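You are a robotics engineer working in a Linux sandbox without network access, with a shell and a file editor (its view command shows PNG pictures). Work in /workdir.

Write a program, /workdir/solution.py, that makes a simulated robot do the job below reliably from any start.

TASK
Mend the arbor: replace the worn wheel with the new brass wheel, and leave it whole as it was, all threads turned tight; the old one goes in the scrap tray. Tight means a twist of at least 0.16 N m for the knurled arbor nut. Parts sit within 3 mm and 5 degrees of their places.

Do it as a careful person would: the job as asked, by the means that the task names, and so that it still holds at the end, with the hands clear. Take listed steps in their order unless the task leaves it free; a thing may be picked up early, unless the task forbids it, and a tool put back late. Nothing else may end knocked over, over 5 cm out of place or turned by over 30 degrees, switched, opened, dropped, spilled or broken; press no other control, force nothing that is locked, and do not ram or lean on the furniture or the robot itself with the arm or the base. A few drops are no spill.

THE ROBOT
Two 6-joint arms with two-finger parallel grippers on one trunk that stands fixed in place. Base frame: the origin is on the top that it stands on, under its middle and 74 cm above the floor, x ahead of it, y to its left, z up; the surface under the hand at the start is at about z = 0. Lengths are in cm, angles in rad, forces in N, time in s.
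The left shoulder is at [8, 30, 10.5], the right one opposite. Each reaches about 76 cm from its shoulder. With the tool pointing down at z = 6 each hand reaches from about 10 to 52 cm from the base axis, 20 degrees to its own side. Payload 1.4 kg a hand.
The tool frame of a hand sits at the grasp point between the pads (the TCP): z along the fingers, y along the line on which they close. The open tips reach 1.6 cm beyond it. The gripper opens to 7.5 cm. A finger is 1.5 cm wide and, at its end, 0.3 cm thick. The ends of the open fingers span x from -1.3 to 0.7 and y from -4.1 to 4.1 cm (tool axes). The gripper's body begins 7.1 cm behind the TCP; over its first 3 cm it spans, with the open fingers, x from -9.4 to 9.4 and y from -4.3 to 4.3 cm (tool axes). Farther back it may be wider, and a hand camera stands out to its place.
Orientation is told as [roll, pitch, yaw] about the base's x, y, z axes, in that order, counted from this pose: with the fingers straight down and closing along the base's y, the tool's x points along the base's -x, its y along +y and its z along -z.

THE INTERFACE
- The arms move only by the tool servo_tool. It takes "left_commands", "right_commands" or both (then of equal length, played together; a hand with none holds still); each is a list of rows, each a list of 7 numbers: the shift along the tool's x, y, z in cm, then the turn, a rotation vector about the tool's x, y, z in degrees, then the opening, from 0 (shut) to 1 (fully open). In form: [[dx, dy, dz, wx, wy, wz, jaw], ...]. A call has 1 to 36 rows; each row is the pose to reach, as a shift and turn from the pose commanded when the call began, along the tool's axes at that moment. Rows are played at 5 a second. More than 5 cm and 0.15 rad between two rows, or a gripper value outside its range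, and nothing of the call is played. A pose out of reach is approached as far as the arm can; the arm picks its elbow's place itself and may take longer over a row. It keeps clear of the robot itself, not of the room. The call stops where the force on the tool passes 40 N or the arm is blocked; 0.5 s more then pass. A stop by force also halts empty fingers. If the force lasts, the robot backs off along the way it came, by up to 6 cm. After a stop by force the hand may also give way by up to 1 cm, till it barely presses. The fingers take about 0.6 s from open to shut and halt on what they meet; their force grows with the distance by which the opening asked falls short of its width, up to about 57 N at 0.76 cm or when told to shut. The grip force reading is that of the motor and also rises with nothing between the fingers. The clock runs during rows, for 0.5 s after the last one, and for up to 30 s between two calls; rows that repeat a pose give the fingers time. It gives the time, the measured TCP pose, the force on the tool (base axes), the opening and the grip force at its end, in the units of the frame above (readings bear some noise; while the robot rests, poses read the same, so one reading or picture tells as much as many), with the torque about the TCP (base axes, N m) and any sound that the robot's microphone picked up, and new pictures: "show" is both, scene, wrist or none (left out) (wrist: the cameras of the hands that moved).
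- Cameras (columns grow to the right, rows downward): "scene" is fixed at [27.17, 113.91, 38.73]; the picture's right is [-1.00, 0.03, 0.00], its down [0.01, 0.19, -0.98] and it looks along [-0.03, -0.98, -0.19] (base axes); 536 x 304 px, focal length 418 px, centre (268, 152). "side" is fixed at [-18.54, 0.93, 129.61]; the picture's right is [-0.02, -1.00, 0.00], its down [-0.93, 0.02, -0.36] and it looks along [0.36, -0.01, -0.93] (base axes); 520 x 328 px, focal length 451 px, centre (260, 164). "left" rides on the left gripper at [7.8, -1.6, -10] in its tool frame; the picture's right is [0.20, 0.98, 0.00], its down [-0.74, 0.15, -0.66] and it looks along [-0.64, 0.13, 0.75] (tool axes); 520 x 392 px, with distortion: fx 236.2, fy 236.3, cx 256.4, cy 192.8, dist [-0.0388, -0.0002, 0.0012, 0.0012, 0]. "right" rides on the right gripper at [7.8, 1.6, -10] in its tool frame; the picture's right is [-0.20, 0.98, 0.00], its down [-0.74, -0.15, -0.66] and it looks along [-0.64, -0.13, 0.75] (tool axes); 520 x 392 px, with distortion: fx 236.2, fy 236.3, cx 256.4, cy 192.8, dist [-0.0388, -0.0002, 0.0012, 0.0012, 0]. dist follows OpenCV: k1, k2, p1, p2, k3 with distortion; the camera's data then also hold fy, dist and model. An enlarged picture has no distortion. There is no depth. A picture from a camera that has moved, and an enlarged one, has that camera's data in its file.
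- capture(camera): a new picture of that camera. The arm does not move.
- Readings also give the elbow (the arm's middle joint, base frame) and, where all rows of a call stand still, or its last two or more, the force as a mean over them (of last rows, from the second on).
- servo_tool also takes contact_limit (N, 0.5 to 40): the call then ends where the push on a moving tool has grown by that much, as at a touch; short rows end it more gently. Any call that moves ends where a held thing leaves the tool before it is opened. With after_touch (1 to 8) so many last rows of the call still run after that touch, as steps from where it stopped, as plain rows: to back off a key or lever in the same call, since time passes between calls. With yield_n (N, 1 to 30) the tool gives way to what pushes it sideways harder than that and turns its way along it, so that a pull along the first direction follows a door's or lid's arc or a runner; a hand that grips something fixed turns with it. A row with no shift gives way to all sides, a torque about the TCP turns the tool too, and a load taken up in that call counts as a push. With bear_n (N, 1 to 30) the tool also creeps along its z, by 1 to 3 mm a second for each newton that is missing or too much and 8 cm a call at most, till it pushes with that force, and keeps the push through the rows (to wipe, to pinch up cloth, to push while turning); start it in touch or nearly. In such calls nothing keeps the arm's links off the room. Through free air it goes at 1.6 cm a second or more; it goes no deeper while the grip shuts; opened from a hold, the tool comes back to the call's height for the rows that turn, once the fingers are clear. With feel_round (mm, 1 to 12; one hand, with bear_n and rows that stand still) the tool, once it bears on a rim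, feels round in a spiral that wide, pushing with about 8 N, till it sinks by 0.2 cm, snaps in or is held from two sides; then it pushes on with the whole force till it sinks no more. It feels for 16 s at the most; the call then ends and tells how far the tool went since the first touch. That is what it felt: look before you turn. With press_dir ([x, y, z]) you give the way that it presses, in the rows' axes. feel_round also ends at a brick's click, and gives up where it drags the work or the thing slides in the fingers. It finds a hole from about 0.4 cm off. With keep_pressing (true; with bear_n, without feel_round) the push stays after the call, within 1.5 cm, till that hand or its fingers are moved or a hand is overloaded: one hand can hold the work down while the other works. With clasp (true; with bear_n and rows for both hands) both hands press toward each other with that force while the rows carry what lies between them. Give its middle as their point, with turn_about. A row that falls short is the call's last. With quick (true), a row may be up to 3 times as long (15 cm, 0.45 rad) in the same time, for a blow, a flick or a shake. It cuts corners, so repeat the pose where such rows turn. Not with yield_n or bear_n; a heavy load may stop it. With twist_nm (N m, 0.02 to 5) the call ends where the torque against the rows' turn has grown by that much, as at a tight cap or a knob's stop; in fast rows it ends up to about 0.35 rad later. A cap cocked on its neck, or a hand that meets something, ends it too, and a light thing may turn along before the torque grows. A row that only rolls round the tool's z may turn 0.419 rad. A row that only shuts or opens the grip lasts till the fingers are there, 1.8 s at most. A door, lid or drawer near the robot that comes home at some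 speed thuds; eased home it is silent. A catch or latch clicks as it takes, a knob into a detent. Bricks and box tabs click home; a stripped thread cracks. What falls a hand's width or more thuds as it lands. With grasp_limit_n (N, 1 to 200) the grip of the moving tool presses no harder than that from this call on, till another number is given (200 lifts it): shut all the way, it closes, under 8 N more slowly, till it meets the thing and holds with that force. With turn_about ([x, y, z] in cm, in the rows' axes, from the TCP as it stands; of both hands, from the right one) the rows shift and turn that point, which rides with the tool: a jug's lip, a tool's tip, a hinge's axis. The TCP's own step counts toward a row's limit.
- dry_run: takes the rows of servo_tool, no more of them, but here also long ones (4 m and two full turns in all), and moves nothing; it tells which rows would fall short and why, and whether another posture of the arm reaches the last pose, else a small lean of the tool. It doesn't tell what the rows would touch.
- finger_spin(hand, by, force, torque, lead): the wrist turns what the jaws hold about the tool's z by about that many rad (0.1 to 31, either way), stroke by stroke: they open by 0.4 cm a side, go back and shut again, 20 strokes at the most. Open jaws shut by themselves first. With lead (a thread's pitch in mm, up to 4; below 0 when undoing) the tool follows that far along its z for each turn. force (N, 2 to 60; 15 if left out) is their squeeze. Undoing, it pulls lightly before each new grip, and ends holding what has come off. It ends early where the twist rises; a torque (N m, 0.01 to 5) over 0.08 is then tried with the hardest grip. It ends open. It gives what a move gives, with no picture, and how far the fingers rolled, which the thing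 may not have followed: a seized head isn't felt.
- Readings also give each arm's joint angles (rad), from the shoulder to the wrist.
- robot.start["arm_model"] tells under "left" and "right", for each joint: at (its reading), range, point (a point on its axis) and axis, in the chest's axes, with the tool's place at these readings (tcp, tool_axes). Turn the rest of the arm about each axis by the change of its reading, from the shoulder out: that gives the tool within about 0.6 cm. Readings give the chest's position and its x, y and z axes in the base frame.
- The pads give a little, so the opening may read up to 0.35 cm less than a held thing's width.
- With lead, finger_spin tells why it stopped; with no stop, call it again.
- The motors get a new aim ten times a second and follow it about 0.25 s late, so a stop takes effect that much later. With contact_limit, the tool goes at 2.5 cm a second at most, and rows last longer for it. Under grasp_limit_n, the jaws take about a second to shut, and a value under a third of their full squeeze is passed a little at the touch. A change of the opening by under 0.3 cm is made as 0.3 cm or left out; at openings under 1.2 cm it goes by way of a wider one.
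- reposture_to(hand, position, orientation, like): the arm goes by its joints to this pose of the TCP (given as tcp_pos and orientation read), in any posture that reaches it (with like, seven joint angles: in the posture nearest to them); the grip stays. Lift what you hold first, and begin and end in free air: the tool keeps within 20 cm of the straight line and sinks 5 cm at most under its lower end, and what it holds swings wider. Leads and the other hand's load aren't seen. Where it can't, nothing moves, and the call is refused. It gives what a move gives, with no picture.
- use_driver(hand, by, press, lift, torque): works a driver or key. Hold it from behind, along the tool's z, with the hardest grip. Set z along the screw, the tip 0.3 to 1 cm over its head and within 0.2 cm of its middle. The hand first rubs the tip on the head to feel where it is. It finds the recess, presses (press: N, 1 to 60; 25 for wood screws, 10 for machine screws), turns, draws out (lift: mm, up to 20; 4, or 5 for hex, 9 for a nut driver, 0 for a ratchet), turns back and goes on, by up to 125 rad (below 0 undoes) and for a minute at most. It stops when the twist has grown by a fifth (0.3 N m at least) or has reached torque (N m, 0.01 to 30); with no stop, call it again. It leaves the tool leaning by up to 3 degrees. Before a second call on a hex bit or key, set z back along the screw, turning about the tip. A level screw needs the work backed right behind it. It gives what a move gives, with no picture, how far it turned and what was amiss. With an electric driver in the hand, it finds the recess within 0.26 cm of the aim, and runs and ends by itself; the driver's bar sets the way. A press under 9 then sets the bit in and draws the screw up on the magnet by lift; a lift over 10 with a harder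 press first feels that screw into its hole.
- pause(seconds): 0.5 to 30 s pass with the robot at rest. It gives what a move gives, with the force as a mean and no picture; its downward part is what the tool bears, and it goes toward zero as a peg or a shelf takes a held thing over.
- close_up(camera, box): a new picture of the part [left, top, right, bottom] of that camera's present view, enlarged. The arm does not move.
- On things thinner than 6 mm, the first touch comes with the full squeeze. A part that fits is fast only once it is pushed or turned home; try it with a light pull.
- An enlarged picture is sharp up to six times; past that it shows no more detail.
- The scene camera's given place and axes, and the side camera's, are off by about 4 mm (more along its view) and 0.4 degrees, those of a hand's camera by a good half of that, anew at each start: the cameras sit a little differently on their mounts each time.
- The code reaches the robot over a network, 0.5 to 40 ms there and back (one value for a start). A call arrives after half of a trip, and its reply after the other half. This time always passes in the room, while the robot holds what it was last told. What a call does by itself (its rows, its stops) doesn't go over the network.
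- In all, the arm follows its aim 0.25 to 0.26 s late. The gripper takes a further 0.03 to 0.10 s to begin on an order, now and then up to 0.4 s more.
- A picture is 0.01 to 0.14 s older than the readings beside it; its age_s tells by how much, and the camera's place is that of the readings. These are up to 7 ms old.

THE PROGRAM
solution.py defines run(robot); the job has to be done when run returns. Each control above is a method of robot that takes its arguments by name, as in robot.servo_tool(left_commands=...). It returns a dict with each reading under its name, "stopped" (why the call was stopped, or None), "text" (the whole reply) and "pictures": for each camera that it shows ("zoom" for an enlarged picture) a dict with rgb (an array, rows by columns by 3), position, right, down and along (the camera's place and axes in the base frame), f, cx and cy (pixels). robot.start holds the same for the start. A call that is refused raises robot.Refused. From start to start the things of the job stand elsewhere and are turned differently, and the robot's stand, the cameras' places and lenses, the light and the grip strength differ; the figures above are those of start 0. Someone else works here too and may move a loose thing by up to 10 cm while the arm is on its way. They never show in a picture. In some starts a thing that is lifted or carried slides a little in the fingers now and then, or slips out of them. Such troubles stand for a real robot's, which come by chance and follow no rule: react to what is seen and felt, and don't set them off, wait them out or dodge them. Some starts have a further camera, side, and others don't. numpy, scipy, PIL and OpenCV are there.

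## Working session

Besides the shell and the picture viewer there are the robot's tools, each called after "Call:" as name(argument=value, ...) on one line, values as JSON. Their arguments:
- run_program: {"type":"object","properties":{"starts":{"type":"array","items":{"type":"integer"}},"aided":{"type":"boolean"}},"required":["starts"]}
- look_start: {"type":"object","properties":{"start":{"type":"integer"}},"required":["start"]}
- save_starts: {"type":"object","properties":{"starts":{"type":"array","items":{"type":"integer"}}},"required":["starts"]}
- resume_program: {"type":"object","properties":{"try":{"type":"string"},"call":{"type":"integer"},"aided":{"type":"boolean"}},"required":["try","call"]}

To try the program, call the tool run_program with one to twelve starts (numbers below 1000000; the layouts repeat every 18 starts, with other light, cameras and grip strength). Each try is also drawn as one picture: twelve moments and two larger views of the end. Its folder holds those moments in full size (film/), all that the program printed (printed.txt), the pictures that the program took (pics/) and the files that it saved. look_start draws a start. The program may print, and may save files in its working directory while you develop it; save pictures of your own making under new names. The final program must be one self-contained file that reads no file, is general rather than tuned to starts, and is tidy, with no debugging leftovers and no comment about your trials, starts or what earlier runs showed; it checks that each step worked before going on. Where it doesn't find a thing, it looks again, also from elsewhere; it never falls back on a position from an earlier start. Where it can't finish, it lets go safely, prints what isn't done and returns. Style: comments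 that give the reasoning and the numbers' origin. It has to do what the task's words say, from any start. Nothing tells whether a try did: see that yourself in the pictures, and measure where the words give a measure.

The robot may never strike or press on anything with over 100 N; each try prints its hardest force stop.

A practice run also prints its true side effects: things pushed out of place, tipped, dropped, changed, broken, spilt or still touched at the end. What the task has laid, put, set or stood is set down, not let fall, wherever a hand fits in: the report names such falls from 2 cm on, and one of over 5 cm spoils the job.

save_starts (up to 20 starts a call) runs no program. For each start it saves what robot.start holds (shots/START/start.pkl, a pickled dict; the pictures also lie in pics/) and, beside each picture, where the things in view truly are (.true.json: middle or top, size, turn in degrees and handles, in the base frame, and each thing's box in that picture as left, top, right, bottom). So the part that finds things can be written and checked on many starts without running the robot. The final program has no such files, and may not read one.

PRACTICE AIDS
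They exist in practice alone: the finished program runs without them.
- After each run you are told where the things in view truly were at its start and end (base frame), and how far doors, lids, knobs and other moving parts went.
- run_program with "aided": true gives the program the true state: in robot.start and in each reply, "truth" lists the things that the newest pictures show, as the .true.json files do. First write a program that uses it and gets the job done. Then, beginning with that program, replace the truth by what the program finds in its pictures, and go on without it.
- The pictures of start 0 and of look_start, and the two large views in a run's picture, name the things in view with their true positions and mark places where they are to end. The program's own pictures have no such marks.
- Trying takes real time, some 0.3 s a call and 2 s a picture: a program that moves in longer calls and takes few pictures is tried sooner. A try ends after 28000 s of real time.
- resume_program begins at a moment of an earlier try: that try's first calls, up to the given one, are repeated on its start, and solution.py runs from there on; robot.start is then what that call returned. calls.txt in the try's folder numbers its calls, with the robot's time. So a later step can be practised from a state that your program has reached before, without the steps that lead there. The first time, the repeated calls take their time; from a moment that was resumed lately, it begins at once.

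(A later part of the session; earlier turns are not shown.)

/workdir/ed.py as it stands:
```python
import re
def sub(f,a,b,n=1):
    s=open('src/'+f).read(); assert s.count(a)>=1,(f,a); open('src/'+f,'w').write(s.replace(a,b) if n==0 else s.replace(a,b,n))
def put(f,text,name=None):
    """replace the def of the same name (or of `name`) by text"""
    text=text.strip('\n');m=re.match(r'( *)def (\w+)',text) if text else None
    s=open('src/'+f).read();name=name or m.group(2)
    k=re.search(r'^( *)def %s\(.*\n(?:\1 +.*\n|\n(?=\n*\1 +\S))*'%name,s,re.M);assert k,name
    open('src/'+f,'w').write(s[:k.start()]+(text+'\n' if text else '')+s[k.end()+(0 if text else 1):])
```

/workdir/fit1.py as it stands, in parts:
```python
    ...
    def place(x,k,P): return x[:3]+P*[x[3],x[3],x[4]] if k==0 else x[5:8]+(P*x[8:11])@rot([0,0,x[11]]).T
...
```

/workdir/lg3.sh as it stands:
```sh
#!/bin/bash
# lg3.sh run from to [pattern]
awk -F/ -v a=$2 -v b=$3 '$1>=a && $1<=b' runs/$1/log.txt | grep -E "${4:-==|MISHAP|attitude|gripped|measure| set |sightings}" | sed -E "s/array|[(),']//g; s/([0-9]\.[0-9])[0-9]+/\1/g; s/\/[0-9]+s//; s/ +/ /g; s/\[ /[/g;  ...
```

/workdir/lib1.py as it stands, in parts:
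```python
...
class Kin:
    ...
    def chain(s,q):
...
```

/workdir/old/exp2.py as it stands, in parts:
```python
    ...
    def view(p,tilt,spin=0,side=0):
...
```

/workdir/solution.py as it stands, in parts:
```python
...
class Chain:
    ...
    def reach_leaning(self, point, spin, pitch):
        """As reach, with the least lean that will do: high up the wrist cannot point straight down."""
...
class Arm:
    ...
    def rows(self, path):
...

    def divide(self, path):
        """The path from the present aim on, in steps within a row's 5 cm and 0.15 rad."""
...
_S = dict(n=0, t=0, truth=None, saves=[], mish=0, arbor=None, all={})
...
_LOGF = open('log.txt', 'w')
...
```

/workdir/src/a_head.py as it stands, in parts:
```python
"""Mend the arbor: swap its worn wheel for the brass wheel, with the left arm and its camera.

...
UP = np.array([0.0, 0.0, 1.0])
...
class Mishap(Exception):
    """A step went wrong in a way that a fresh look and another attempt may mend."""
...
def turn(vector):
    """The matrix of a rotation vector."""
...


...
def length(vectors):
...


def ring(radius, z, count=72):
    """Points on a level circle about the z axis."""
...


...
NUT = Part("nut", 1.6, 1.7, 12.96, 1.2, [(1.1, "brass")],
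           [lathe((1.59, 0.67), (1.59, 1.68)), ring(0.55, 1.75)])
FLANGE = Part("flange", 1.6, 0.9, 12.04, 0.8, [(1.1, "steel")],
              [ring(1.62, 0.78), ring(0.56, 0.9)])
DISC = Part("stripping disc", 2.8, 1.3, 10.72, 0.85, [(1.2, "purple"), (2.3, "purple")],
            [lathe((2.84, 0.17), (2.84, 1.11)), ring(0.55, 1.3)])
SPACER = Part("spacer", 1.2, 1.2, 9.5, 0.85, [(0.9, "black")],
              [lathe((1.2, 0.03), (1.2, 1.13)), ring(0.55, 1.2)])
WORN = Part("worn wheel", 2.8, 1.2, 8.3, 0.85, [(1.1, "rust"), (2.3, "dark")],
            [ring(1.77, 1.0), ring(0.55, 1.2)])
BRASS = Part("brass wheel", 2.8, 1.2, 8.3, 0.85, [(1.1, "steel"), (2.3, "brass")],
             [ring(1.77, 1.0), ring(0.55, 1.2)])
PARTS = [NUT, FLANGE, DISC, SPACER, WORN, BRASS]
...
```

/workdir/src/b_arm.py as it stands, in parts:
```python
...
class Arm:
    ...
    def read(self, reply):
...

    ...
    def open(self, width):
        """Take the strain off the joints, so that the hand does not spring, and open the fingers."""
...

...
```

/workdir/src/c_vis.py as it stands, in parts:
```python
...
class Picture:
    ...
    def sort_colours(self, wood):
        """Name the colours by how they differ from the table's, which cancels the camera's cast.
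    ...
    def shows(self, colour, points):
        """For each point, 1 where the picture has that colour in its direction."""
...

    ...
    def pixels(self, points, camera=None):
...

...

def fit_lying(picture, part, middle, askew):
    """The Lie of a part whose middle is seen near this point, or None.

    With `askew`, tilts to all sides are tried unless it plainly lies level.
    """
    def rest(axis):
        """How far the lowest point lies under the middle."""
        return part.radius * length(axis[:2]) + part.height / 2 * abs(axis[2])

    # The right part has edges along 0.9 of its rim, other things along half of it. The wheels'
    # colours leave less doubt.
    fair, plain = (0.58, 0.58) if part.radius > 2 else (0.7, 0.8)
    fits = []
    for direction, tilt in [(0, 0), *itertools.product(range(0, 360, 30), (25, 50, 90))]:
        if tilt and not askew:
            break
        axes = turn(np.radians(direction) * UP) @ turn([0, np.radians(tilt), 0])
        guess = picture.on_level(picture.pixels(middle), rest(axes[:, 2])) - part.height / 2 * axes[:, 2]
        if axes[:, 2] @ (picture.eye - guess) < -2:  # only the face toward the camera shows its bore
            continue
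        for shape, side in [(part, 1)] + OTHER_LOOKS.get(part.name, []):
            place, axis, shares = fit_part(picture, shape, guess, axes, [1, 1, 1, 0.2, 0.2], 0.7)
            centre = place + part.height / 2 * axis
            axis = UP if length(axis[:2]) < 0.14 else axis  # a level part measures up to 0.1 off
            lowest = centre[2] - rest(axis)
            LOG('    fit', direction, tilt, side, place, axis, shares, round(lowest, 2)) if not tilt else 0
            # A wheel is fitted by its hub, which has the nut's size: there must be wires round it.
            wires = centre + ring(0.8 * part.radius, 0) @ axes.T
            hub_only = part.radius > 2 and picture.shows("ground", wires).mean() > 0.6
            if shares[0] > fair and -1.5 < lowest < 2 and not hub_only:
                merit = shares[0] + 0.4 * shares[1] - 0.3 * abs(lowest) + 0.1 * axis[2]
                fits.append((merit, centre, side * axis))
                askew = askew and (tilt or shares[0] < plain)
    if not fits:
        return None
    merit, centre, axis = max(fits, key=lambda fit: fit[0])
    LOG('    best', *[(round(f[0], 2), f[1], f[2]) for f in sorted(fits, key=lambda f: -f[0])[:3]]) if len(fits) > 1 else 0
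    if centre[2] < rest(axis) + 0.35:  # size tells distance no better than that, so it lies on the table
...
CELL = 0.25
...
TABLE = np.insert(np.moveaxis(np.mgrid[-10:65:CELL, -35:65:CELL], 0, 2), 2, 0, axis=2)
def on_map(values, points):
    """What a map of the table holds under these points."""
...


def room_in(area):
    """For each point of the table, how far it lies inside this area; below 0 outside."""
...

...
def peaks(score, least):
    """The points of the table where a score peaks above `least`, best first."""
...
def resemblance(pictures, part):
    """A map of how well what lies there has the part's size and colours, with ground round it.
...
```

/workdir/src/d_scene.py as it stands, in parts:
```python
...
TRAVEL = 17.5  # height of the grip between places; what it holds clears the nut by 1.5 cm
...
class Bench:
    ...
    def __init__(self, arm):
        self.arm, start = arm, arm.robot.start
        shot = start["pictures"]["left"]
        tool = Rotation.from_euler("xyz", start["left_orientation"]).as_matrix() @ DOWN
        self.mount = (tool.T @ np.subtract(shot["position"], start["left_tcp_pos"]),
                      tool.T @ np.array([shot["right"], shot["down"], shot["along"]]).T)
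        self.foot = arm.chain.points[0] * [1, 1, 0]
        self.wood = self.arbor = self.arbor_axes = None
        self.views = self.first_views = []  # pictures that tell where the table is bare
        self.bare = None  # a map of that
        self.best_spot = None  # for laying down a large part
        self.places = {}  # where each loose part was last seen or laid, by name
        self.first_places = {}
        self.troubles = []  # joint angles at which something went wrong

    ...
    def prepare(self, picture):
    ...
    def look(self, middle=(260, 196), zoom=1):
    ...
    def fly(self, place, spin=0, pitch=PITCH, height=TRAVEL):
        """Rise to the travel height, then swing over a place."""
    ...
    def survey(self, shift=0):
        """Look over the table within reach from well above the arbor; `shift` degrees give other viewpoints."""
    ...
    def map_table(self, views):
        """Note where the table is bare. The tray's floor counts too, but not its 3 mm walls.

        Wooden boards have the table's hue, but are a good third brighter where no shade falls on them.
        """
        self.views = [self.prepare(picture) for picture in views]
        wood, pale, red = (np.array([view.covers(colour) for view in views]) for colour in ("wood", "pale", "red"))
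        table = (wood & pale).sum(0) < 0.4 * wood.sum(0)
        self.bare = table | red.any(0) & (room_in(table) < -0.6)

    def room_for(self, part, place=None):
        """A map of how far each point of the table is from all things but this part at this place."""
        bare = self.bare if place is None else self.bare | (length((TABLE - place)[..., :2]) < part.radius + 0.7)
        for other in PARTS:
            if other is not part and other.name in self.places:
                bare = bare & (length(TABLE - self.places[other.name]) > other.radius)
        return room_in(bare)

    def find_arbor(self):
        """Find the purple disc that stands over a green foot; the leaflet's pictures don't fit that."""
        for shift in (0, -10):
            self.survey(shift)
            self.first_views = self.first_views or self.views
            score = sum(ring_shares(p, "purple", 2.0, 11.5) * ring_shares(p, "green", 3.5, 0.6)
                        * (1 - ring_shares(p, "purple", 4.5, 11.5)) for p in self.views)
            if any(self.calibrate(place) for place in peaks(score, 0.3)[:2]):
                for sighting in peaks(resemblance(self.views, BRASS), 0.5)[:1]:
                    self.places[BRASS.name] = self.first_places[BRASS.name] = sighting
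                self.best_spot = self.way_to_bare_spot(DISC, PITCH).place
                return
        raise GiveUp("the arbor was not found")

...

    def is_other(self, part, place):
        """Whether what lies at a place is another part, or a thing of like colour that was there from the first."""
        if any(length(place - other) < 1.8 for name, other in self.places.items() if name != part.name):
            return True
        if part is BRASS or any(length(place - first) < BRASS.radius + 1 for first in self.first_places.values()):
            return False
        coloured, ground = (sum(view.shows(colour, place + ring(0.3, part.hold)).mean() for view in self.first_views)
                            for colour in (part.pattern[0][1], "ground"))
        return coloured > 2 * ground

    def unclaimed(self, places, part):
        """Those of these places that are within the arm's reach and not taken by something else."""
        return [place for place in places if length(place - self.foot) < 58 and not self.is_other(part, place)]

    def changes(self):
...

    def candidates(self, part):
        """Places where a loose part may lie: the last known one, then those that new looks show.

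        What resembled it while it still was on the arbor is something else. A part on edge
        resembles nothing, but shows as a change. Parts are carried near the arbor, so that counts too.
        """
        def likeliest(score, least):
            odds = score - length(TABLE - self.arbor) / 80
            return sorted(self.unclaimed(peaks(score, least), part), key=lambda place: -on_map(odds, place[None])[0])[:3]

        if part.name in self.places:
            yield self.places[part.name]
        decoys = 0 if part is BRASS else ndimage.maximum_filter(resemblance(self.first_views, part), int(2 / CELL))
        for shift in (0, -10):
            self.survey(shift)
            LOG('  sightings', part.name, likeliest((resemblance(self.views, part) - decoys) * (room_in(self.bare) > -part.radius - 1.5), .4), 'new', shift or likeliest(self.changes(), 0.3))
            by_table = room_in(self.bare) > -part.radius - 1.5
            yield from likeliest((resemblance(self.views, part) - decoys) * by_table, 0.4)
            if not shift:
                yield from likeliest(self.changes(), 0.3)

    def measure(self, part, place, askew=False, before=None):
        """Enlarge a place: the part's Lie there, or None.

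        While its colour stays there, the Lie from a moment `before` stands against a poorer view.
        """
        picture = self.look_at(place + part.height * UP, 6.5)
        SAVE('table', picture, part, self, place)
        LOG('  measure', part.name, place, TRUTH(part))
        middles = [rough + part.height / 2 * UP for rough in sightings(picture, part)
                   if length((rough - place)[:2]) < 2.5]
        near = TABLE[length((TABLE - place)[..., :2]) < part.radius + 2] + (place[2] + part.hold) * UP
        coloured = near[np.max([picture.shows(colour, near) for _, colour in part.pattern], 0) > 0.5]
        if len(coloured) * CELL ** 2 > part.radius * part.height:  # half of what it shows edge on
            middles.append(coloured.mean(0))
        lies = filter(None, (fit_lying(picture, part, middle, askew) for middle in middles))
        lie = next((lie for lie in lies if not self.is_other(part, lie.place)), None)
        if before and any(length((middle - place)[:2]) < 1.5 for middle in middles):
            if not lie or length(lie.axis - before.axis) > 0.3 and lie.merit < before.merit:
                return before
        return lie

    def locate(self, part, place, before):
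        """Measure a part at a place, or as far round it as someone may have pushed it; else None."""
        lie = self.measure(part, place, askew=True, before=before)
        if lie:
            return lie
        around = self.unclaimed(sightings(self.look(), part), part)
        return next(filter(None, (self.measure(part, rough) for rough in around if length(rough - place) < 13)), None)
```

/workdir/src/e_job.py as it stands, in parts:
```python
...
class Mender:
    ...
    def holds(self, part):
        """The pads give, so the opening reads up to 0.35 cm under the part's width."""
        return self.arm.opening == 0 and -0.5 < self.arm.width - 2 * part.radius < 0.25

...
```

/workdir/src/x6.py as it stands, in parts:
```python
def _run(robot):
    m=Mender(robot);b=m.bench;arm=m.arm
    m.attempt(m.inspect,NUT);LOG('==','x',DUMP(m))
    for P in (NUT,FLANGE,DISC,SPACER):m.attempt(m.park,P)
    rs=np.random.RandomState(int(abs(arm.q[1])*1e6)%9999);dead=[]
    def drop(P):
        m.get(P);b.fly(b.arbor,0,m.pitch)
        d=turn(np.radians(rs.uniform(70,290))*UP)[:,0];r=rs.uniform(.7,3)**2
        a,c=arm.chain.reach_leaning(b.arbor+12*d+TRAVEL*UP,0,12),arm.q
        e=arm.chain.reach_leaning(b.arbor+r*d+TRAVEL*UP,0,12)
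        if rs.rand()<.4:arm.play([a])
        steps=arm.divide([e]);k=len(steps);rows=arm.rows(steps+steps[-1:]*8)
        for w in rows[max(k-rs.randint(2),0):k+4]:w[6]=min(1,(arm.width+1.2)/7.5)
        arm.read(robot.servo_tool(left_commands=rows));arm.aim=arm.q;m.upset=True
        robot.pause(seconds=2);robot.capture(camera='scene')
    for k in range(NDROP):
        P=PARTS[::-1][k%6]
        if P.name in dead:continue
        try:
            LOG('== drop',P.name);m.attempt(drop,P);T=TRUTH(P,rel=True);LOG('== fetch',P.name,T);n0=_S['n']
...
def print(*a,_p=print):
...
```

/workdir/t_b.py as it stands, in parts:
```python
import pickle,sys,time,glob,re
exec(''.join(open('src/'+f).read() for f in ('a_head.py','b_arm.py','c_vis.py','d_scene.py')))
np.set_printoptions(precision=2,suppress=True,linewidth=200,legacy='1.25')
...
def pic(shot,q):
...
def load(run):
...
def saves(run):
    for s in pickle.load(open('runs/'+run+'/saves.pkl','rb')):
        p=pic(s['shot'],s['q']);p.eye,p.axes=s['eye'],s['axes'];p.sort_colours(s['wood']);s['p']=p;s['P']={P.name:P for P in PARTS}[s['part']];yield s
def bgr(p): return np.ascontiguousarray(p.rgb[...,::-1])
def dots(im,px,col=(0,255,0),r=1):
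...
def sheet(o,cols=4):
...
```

```bash
cd /workdir && grep "== fetch" runs/031_start77/log.txt | cut -c1-70 | sed -n 7,9p; ./lg3.sh 031_start77 1100 2646 "== fetch|MISHAP|gripped| set " | sed 's/worn wheel//g' | head -30; echo; ./lg3.sh 031_start76 800 1080 "== fetch|MISHAP|gripped| set " | head -16
```

```text
861/1404s == fetch brass wheel T[ 8.5 13.1  0. ] y-147 t0
1359/2148s == fetch worn wheel T[0.5 6.6 2.5] y106 t124
2674/3918s == fetch spacer T[-18.8  -0.6   0. ] y163 t180
1117 MISHAP  the hand met something above the  [29.8 12.4 4.4] T[32. 11.6 2.5] t124
1181 MISHAP  the hand met something above the  [29.5 12.4 5.1] T[32. 11.6 2.5] t124
1253 MISHAP  stopped in row 1 left hand: the force on the tool passed its limit at 40 N the readings are from 
1327 gripped [0.5 -0.3 0.5] [0. 2.6 10.5] 5.4 -5.1
1336 set  [-0.5 0.2 -0.1] [-2. -0.1 5.7] T[32. 11.6 2.5] t124
1352 gripped [0.0 -0.1] [1.9 -0.9 1.8] 5.4 12.0
1359 == fetch  T[0.5 6.6 2.5] t124
1435 gripped [1.0 0.1 0.7] [0.3 4.1 11.6] 5.8 18.0
1526 MISHAP  a pose was out of reach [16.9 -19.4 18.4] T[5.4 4.1 2.6] t115
1645 MISHAP  the fingers closed to 0.0 cm not on the  [23.7 -1.1 3.0] T[8.2 4.5 2.] t143
1762 MISHAP  the fingers closed to 5.9 cm not on the  [7.5 4.8 2.8] T[9. 5.1 1.9] t149
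1894 MISHAP  the fingers closed to 6.2 cm not on the  [8.0 5.2 2.9] T[9.2 5.6 1.8] t151
2035 MISHAP  the fingers closed to 6.2 cm not on the  [6.0 5.1 3.1] T[8.8 6.1 1.9] t149
2152 MISHAP  the fingers closed to 6.2 cm not on the  [7.4 6.4 2.9] T[8.7 6.9 1.8] t152
2265 MISHAP  the hand met something above the  [7.8 7.5 3.4] T[9.3 7.8 0.4] t180
2362 MISHAP  the hand met something above the  [7.8 7.4 3.1] T[9.5 7.3 1.3] t164
2418 gripped [0.0 -0.0 0.1] [0.2 -1.6 2.8] 5.7 34.0
2550 set  [2.9 -1.9 2.4] [2. -0.8 9.6] T[44. 29.5 3.2] t167
2550 MISHAP  the  met something on its way down [43.2 28.9 3.6] T[44. 29.5 3.2] t167
2644 MISHAP  the  slipped from the fingers [26.0 4.7 17.4] T[3.2 6.9] t0

853 gripped [0.0 0.1] [0.5 0.4 0.2] 5.3 -3.7
862 set stripping disc [-0.1 0.1 0.6] [-0.9 -2.2 15.5] T[21.3 10.4 0.6] t164
879 gripped [0.1 -0.0] [-1.7 3.4 -0.1] 5.3 12.0
888 set stripping disc [-0.2 0.3] [-0.9 1.1 7.5] T[18.3 9.3] t180
914 gripped [-0.0 -0.0] [-2.6 0.9 0.4] 3.0 12.0
920 == fetch flange T[5.7 -9.8] t180
934 MISHAP flange the fingers closed to 0.9 cm not on the flange [31.6 9.5 14.3] T[37.2 0.2] t180
950 MISHAP flange the fingers closed to 0.9 cm not on the flange [31.5 9.5 14.] T[37.2 0.2] t180
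966 MISHAP flange the fingers closed to 0.9 cm not on the flange [31.6 9.5 14.1] T[37.2 0.2] t180
981 MISHAP flange the fingers closed to 0.9 cm not on the flange [31.5 9.5 14.0] T[37.2 0.2] t180
997 MISHAP flange the fingers closed to 0.9 cm not on the flange [31.6 9.5 14.2] T[37.2 0.2] t180
1014 MISHAP flange the fingers closed to 0.9 cm not on the flange [31.5 9.3 14.1] T[37.2 0.2] t180
1030 MISHAP flange the fingers closed to 0.9 cm not on the flange [31.6 9.4 14.2] T[37.2 0.2] t180
1046 MISHAP flange the fingers closed to 0.9 cm not on the flange [31.6 9.4 14.1] T[37.2 0.2] t180
1062 MISHAP flange the fingers closed to 0.9 cm not on the flange [31.7 9.5 14.1] T[37.2 0.2] t180
1078 MISHAP flange the fingers closed to 0.9 cm not on the flange [31.7 9.4 14.3] T[37.2 0.2] t180
```

```bash
cd /workdir && python3 - <<'E'
import glob,re,collections,numpy as np
W=collections.defaultdict(list)
for f in glob.glob('runs/02[349]_*/trace.txt'):
    for l in open(f):
        if ' close<grip' in l:
            w=float(re.search(r' w([\d.]+)',l).group(1));W[min((2.4,3.2,5.6),key=lambda d:abs(d-w))].append(w)
for k,v in W.items():print(k,len(v),np.sort(v)[[0,1,2,-4,-3,-2,-1]])
E
./lg3.sh 031_start84 1380 1420 "== fetch|MISHAP" | head -3; ./lg3.sh 031_start76 1640 1742 "== fetch|sightings|measure|attitude" | head -12
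cat > t_v2.py <<'E'
from t_b import *
o=[]
for a in sys.argv[1:]:
  r,ns=a.split(':')
  for s in pickle.load(open('runs/'+r+'/saves.pkl','rb')):
    if s['tag']=='table' and str(s['n']) in ns.split(','):
        p=pic(s['shot'],s['q']);p.eye,p.axes=s['eye'],s['axes'];P={P.name:P for P in PARTS}[s['part']]
        im=bgr(p).copy();dots(im,p.pixels(s['more'][0]+ring(P.radius,.85,12)));im=cv2.resize(im,(400,300));cv2.putText(im,str(s['n']),(2,14),0,.5,(255,255,255));o.append(im)
sheet(o,3)
E
```

```text
3.2 1020 [2.98 3.   3.   3.15 3.15 3.15 3.15]
5.6 127 [5.3  5.32 5.32 5.51 5.51 5.51 5.52]
2.4 61 [2.21 2.22 2.22 2.28 2.28 2.29 2.3 ]
1403 MISHAP flange left [31.6 13.5 2.1] T[25.2 -9.6 0.4] t0
1642 m[32. 20.5] T[31.6 21.1] t0
1644 m[31.5 20.6] T[31.6 21.1] t0
1654 == fetch nut T[-5.9 8.9 0.6] t90
1689 sightings nut [] new [[37. -0.2] [21.2 20.2]]
1690 a [37. -0.2] 15 18 20.6 0 67
1695 m[37. -0.2] T[25.6 18.9 0.6] t90
1697 a [21.2 20.2] 0 0 21.5 0 85
1703 m[21.2 20.2] T[25.6 18.9 0.6] t90
1705 m[25.7 18.5] T[25.6 18.9 0.6] t90
1734 sightings nut [[19.5 18.7]] new -10
1735 a [19.5 18.7] 60 18 7.8 0 81
1740 m[19.5 18.7] T[25.6 18.9 0.6] t90
```

```bash
cd /workdir && python3 t_v2.py 031_start72:1458,1601,1375 031_start76:1703,1705 && ./lg3.sh 031_start84 1270 1534 "== fetch|MISHAP|gripped" | cut -c1-110 | head -9
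```

```text
1275 MISHAP flange the fingers closed to 0.0 cm not on the flange [29.3 14.5 1.8] T[25.2 -9.6 0.4] t0
1333 MISHAP flange the hand met something above the flange [30.7 14.3 1.7] T[25.2 -9.6 0.4] t0
1403 MISHAP flange left [31.6 13.5 2.1] T[25.2 -9.6 0.4] t0
1471 MISHAP flange the fingers closed to 0.0 cm not on the flange [32.0 14.5 2.1] T[25.2 -9.6 0.4] t0
1532 MISHAP flange the fingers closed to 0.0 cm not on the flange [31.3 14.2 1.7] T[25.2 -9.6 0.4] t0
```

View /workdir/view/m.png

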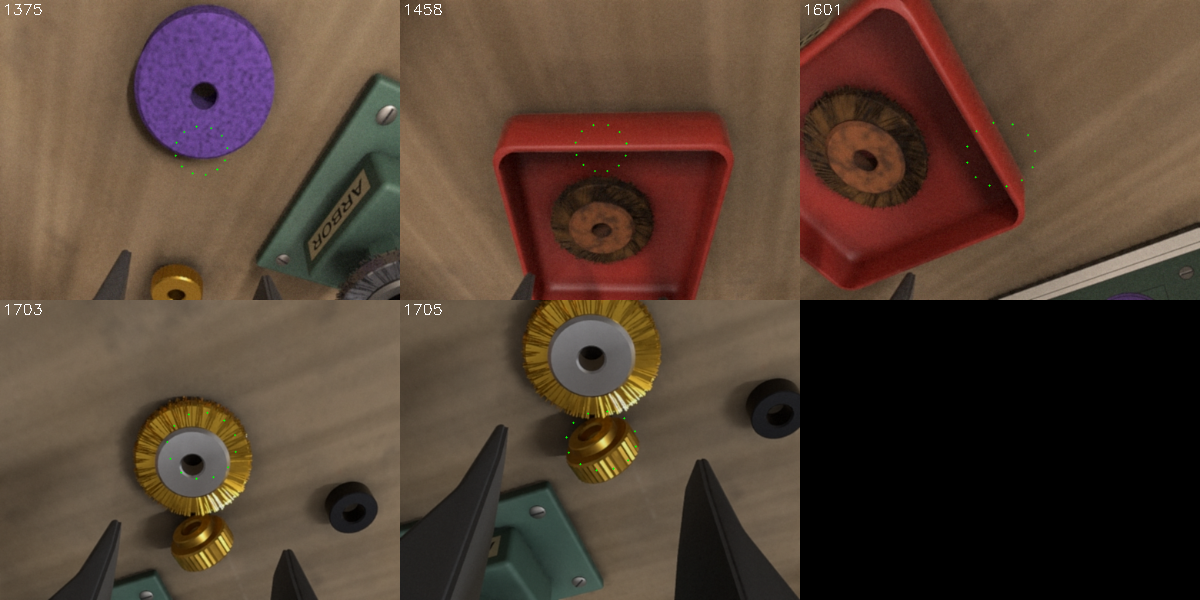

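```bash
cd /workdir && python3 - <<'E'
from ed import *
A,C,D,J='a_head.py','c_vis.py','d_scene.py','e_job.py'
put(D,'''
    def is_other(self, part, place):
        """Whether what lies at a place is another part, or a thing that was there from the first.

        Of the parts, only the brass wheel was on the table then.
        """
        if any(length(place - at) < max(1.8, other.radius - 0.3) for other, at in self.others(part)):
            return True
        if part is BRASS if self.brass_was is None else length(place - self.brass_was) < BRASS.radius + 1:
            return False
        coloured, ground = (sum(view.shows(colour, place + ring(0.3, part.hold)).mean() for view in self.first_views)
                            for colour in (part.pattern[0][1], "ground"))
        return coloured + 0.5 > 2 * ground
''')
sub(D,'''        self.first_places = {}
''','''        self.brass_was = None  # where the brass wheel was seen at first
''')
sub(D,'self.first_places[BRASS.name]','self.brass_was')
put(D,'''
    def others(self, part):
        """The other loose parts, with their places."""
        return [(other, self.places[other.name]) for other in PARTS if other is not part and other.name in self.places]

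    def room_for(self, part, place=None):
        """A map of how far each point of the table is from all things but this part at this place."""
        bare = self.bare
        if place is not None:
            bare = bare | (length((TABLE - place)[..., :2]) < part.radius + 0.7) & ~self.walls
        for other, at in self.others(part):
            bare = bare & (length(TABLE - at) > other.radius)
        return room_in(bare)
''','room_for')
sub(D,'''        self.bare = table | red.any(0) & (room_in(table) < -0.6)
''','''        self.walls = red.any(0) & ~table & (room_in(table) > -0.6)
        self.bare = table | red.any(0) & ~self.walls
''')
sub(D,'self.bare = None  # a map of that','self.bare = self.walls = None  # maps of that, and of the tray\'s walls')
sub(D,'''            by_table = room_in(self.bare) > -part.radius - 1.5
            yield from likeliest((resemblance(self.views, part) - decoys) * by_table, 0.4)
''','''            yield from likeliest(resemblance(self.views, part) - decoys, 0.4)
''')
sub(D,"likeliest((resemblance(self.views, part) - decoys) * (room_in(self.bare) > -part.radius - 1.5), .4)","likeliest(resemblance(self.views, part) - decoys, .4)")
sub(D,'''            odds = score - length(TABLE - self.arbor) / 80
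            return sorted(self.unclaimed(peaks(score, least), part), key=lambda place: -on_map(odds, place[None])[0])[:3]
''','''            score = score * (room_in(self.bare) > -part.radius - 1.5)
            for other, at in self.others(part):
                score = score * (length(TABLE - at) > other.radius)
            doubt = length(TABLE - self.arbor) / 80 - score
            return sorted(self.unclaimed(peaks(score, least), part), key=lambda place: on_map(doubt, [place]))[:3]
''')
sub(J,'''"""The pads give, so the opening reads up to 0.35 cm under the part's width."""''','''"""The pads give, so the opening reads up to 0.35 cm under the part's width; over it, more is caught."""''')
sub(J,'2 * part.radius < 0.25','2 * part.radius < 0.03')
E
cat > t_fp.py <<'E'
from t_b import *
for r in sys.argv[1:]:
    b=load(r);b.first_views=b.views[:14];b.brass_was=b.places.pop('brass wheel');n=0;fp=[]
    for s in pickle.load(open('runs/'+r+'/saves.pkl','rb')):
        if s['tag']!='table':continue
        m=re.search(r'T\[(.*?)\]',s['truth']);pl=s['more'][0]
        if not m or length((np.array(m.group(1).split(),float)+b.arbor-pl)[:2])<6:continue
        P={P.name:P for P in PARTS}[s['part']]
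        if b.is_other(P,pl):continue
        p=pic(s['shot'],s['q']);p.eye,p.axes=s['eye'],s['axes'];p.sort_colours(s['wood']);b.look_at=lambda *a:p;n+=1
        l=b.measure(P,pl,True)
        if l:fp.append((s['n'],P.name[:4],l.place.round().tolist(),round(l.merit,2),bool(b.measure(P,pl))))
    print(r,n,len(fp),fp[:7],flush=True)
E
(timeout 560 python3 t_fp.py 031_start73 031_start76 030_start65 030_start68 > /tmp/a.txt & timeout 560 python3 t_fp.py 031_start77 030_start67 030_start70 031_start84 >/tmp/b.txt; wait); cat /tmp/a.txt /tmp/b.txt
```

```text
031_start73 11 4 [(1106, 'bras', [27.0, 18.0, 0.0], 1.3, True), (1108, 'bras', [27.0, 18.0, -0.0], 1.01, True), (1210, 'worn', [37.0, 13.0, 0.0], 1.15, True), (1212, 'worn', [37.0, 13.0, -0.0], 1.24, True)]
031_start76 13 8 [(1191, 'nut', [16.0, 18.0, -0.0], 1.0, True), (1228, 'nut', [41.0, 20.0, 0.0], 1.39, True), (1235, 'nut', [41.0, 20.0, 0.0], 1.38, True), (1237, 'nut', [41.0, 20.0, -0.0], 1.42, True), (1313, 'bras', [42.0, 12.0, -0.0], 1.12, True), (1315, 'bras', [42.0, 12.0, -0.0], 1.24, True), (1392, 'worn', [25.0, 8.0, 0.0], 1.07, True)]
030_start65 14 6 [(459, 'worn', [17.0, 0.0, 0.0], 1.15, True), (461, 'worn', [17.0, 0.0, -0.0], 1.17, True), (539, 'bras', [21.0, 12.0, 1.0], 0.7, False), (587, 'bras', [21.0, 13.0, 2.0], 0.73, False), (596, 'bras', [20.0, 12.0, -0.0], 1.08, True), (605, 'bras', [21.0, 14.0, 2.0], 0.66, False)]
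030_start68 7 7 [(233, 'nut', [17.0, 17.0, -0.0], 1.29, True), (240, 'nut', [17.0, 16.0, -0.0], 1.17, True), (286, 'nut', [17.0, 17.0, -0.0], 1.36, True), (293, 'nut', [17.0, 17.0, -0.0], 1.04, True), (295, 'nut', [17.0, 16.0, -0.0], 1.24, True), (413, 'stri', [14.0, -2.0, -0.0], 1.38, True), (415, 'stri', [15.0, -2.0, 0.0], 1.39, True)]
031_start77 13 11 [(653, 'stri', [31.0, 24.0, -0.0], 1.26, True), (655, 'stri', [31.0, 24.0, 0.0], 1.24, True), (814, 'nut', [38.0, 18.0, -0.0], 0.87, True), (822, 'nut', [36.0, -20.0, -0.0], 1.17, True), (824, 'nut', [36.0, -20.0, -0.0], 1.14, True), (902, 'bras', [16.0, 1.0, 0.0], 1.04, True), (904, 'bras', [16.0, 1.0, -0.0], 0.9, True)]
030_start67 2 0 []
030_start70 0 0 []
031_start84 77 19 [(922, 'flan', [24.0, 19.0, 0.0], 1.12, True), (924, 'flan', [24.0, 19.0, 1.0], 0.87, True), (999, 'flan', [24.0, 19.0, 0.0], 1.09, True), (1001, 'flan', [24.0, 19.0, 0.0], 1.1, True), (1079, 'flan', [25.0, 19.0, 0.0], 1.09, True), (1081, 'flan', [24.0, 18.0, 1.0], 0.86, True), (1148, 'flan', [28.0, 16.0, 0.0], 1.24, True)]
```

```bash
cd /workdir && cat > t_wr.py <<'E'
from t_b import *
import t_b
src=open('src/c_vis.py').read();k=src.index('def fit_lying');src=src[k:src.index('CELL = ')].replace(' and not hub_only','');exec(src,t_b.__dict__)
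for r in sys.argv[1:]:
    b=load(r);b.is_other=lambda *a:False;o=[]
    for s in pickle.load(open('runs/'+r+'/saves.pkl','rb')):
        if s['tag']!='table' or 'wheel' not in s['part']:continue
        P={P.name:P for P in PARTS}[s['part']]
        p=pic(s['shot'],s['q']);p.eye,p.axes=s['eye'],s['axes'];p.sort_colours(s['wood']);b.look_at=lambda *a:p
        l=b.measure(P,s['more'][0],True)
        if l:
            R=Rotation.align_vectors([l.axis],[UP])[0].as_matrix();w=l.place+P.hold*UP+ring(2.4,.2)@R.T
            o.append('%d%s t%d g%.1f c%.1f m%.1f'%(s['n'],P.name[0],np.degrees(np.arccos(l.axis[2])),p.shows('ground',w).mean(),p.shows(P.pattern[1][1],w).mean(),l.merit))
    print(r,len(o),'|'.join(x for x in o if not re.search('g0.[01] c(0.[789]|1)',x)),flush=True)
E
(timeout 570 python3 t_wr.py 030_start65 030_start68 030_start66 031_start73 > /tmp/a.txt & timeout 570 python3 t_wr.py 030_start70 031_start76 031_start84 030_start69 >/tmp/b.txt; wait); cat /tmp/a.txt /tmp/b.txt
```

```text
030_start65 27 409w t20 g0.3 c0.9 m1.2|537b t0 g0.8 c0.0 m0.8|539b t0 g0.7 c0.0 m1.0|587b t22 g0.8 c0.0 m1.0|594b t0 g0.8 c0.0 m0.9|596b t0 g0.5 c0.2 m1.1|603b t23 g0.7 c0.0 m0.9|605b t0 g0.8 c0.0 m1.0|652b t8 g0.8 c0.0 m0.4|654b t0 g0.8 c0.2 m0.8|703b t0 g0.8 c0.0 m0.8|713b t62 g0.4 c0.3 m0.8
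030_start68 6 
030_start66 9 475b t89 g0.4 c0.4 m0.7
031_start73 16 1185w t0 g0.2 c0.9 m0.9|1187w t0 g0.2 c0.9 m1.0
030_start70 11 
031_start76 34 284b t28 g0.3 c0.6 m0.9|300b t89 g0.3 c0.6 m0.9|302b t0 g0.1 c0.6 m0.8|375b t89 g0.2 c0.6 m0.8|382b t87 g0.1 c0.6 m0.8|384b t88 g0.3 c0.3 m0.7|442b t91 g0.3 c0.6 m0.7|444b t24 g0.2 c0.4 m0.8|451b t86 g0.2 c0.6 m0.7|453b t89 g0.2 c0.2 m0.8
031_start84 14 300b t90 g0.0 c0.0 m1.0|377b t87 g0.2 c0.0 m0.7|459w t21 g0.3 c0.4 m0.8
030_start69 6 
```

```bash
cd /workdir && python3 - <<'E'
from ed import *
A,C,D,J='a_head.py','c_vis.py','d_scene.py','e_job.py'
put(D,'''
    def is_other(self, part, place):
        """Whether what lies at a place is a similar part, or a thing that was there from the first.

        Nothing can be taken for the disc, nor a small part for a wheel, so those may lie on each other.
        """
        similar = [(other, at) for other, at in self.others(part)
                   if part is not DISC and other is not DISC and other.radius > part.radius - 1]
        if any(length(place - at) < max(1.8, other.radius - 0.3) for other, at in similar):
            return True
        if self.brass_was is None and part is BRASS:
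            return False
        if self.brass_was is not None and length(place - self.brass_was) < BRASS.radius + 1:
            return False
        coloured, ground = (sum(view.shows(colour, place + ring(0.3, part.hold)).mean() for view in self.first_views)
                            for colour in (part.pattern[0][1], "ground"))
        return coloured + 0.5 > 2 * ground
''')
put(D,'''
    def changes(self, part):
        """A map of where the latest survey shows something unknown, and the first one, from the same stops, ground."""
        before, now = (np.array([self.prepare(picture).shows("ground", TABLE + UP) for picture in views]) > 0.5
                       for views in (self.first_views, self.views))
        for other, at in self.others(part):
            now |= length(TABLE - at) < other.radius
        return ndimage.gaussian_filter((before & ~now).sum(0) / (2 + before.sum(0)), 0.6 / CELL)

    def likeliest(self, part, score, least):
        """Up to three peaks of a score that are worth a close look. Parts fall near the arbor, if they do."""
        score = score * (room_in(self.bare) > -part.radius - 1.5)
        doubt = length(TABLE - self.arbor) / 80 - score
        LOG('  sightings', part.name, least, sorted(self.unclaimed(peaks(score, least), part), key=lambda place: on_map(doubt, [place]))[:5])
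        return sorted(self.unclaimed(peaks(score, least), part), key=lambda place: on_map(doubt, [place]))[:3]
''','changes')
put(D,'''
    def candidates(self, part):
        """Places where a loose part may lie: the last known one, then those that new looks show.

        What resembled it while it still was on the arbor is something else. A part on edge
        resembles nothing, but shows as a change.
        """
        if part.name in self.places:
            yield self.places[part.name]
        decoys = 0 if part is BRASS else ndimage.maximum_filter(resemblance(self.first_views, part), int(2 / CELL))
        for shift in (0, -10):
            self.survey(shift)
            yield from self.likeliest(part, resemblance(self.views, part) - decoys, 0.4)
            if not shift:
                yield from self.likeliest(part, self.changes(part), 0.3)
''')
sub(D,'def measure(self, part, place, askew=False, before=None)','def measure(self, part, place, before=None)')
sub(D,'fit_lying(picture, part, middle, askew)','fit_lying(picture, part, middle)')
sub(D,'self.measure(part, place, askew=True, before=before)','self.measure(part, place, before)')
sub(C,'def fit_lying(picture, part, middle, askew)','def fit_lying(picture, part, middle)')
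sub(C,'With `askew`, tilts to all sides','Tilts to all sides')
sub(C,'''    fits = []
    for direction''','''    fits, askew = [], True
    for direction''')
sub(C,'''            wires = centre + ring(0.8 * part.radius, 0) @ axes.T
            hub_only = part.radius > 2 and picture.shows("ground", wires).mean() > 0.6
''','''            wires = place + ring(0.85 * part.radius, part.height) @ axes.T
            hub_only = part.radius > 2 and picture.shows("ground", wires).mean() > 0.45
''')
s=open('src/x6.py').read()
s=s.replace("P=PARTS[::-1][k%6]","P=([WORN,BRASS]+[SPACER,DISC,FLANGE,NUT,BRASS,WORN]*3)[k]")
open('src/x6.py','w').write(s)
E
cat > src/x7.py <<'E'
# drops in the true order of the job
def _drop(m,P):
    b,arm,rs,robot=m.bench,m.arm,_S['rs'],m.arm.robot
    b.fly(b.arbor,0,m.pitch)
    d=turn(np.radians(rs.uniform(70,290))*UP)[:,0];r=rs.uniform(.7,3.3)**2
    a=arm.chain.reach_leaning(b.arbor+12*d+TRAVEL*UP,0,m.pitch);e=arm.chain.reach_leaning(b.arbor+r*d+TRAVEL*UP,0,m.pitch)
    steps=arm.divide([e]);k=len(steps);rows=arm.rows(steps+steps[-1:]*8)
    for w in rows[k:k+4]:w[6]=min(1,(arm.width+.6)/7.5)
    arm.read(robot.servo_tool(left_commands=rows));arm.aim=arm.q
    raise Mishap('SIMDROP %.1f'%r)
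def _wrap(name):
    f=getattr(Mender,name)
    def g(m,P,*a):
        f(m,P,*a)
        if 'rs' not in _S:_S['rs']=np.random.RandomState(int(abs(m.arm.q[1])*1e6)%9999)
        if traceback.extract_stack()[-2].name in('park','scrap','bring_to_shaft') and (name,P.name) not in _S:
            _S[name,P.name]=1
            if _S['rs'].rand()<PDROP:_drop(m,P)
    setattr(Mender,name,g)
_wrap('get');_wrap('take_level')
def print(*a,_p=print):
    if not str(a[0]).startswith('Mishap'):_p(*a)
def LOG(*a): _LOGF.write(' '.join(map(str,('%d/%ds' % (_S['n'], _S['t']),)+a))+'\n');_LOGF.flush()
PDROP=1
E
./build.sh 60 && cat src/x7.py >> solution.py && python3 -m py_compile solution.py
```

```text
(no output)
```

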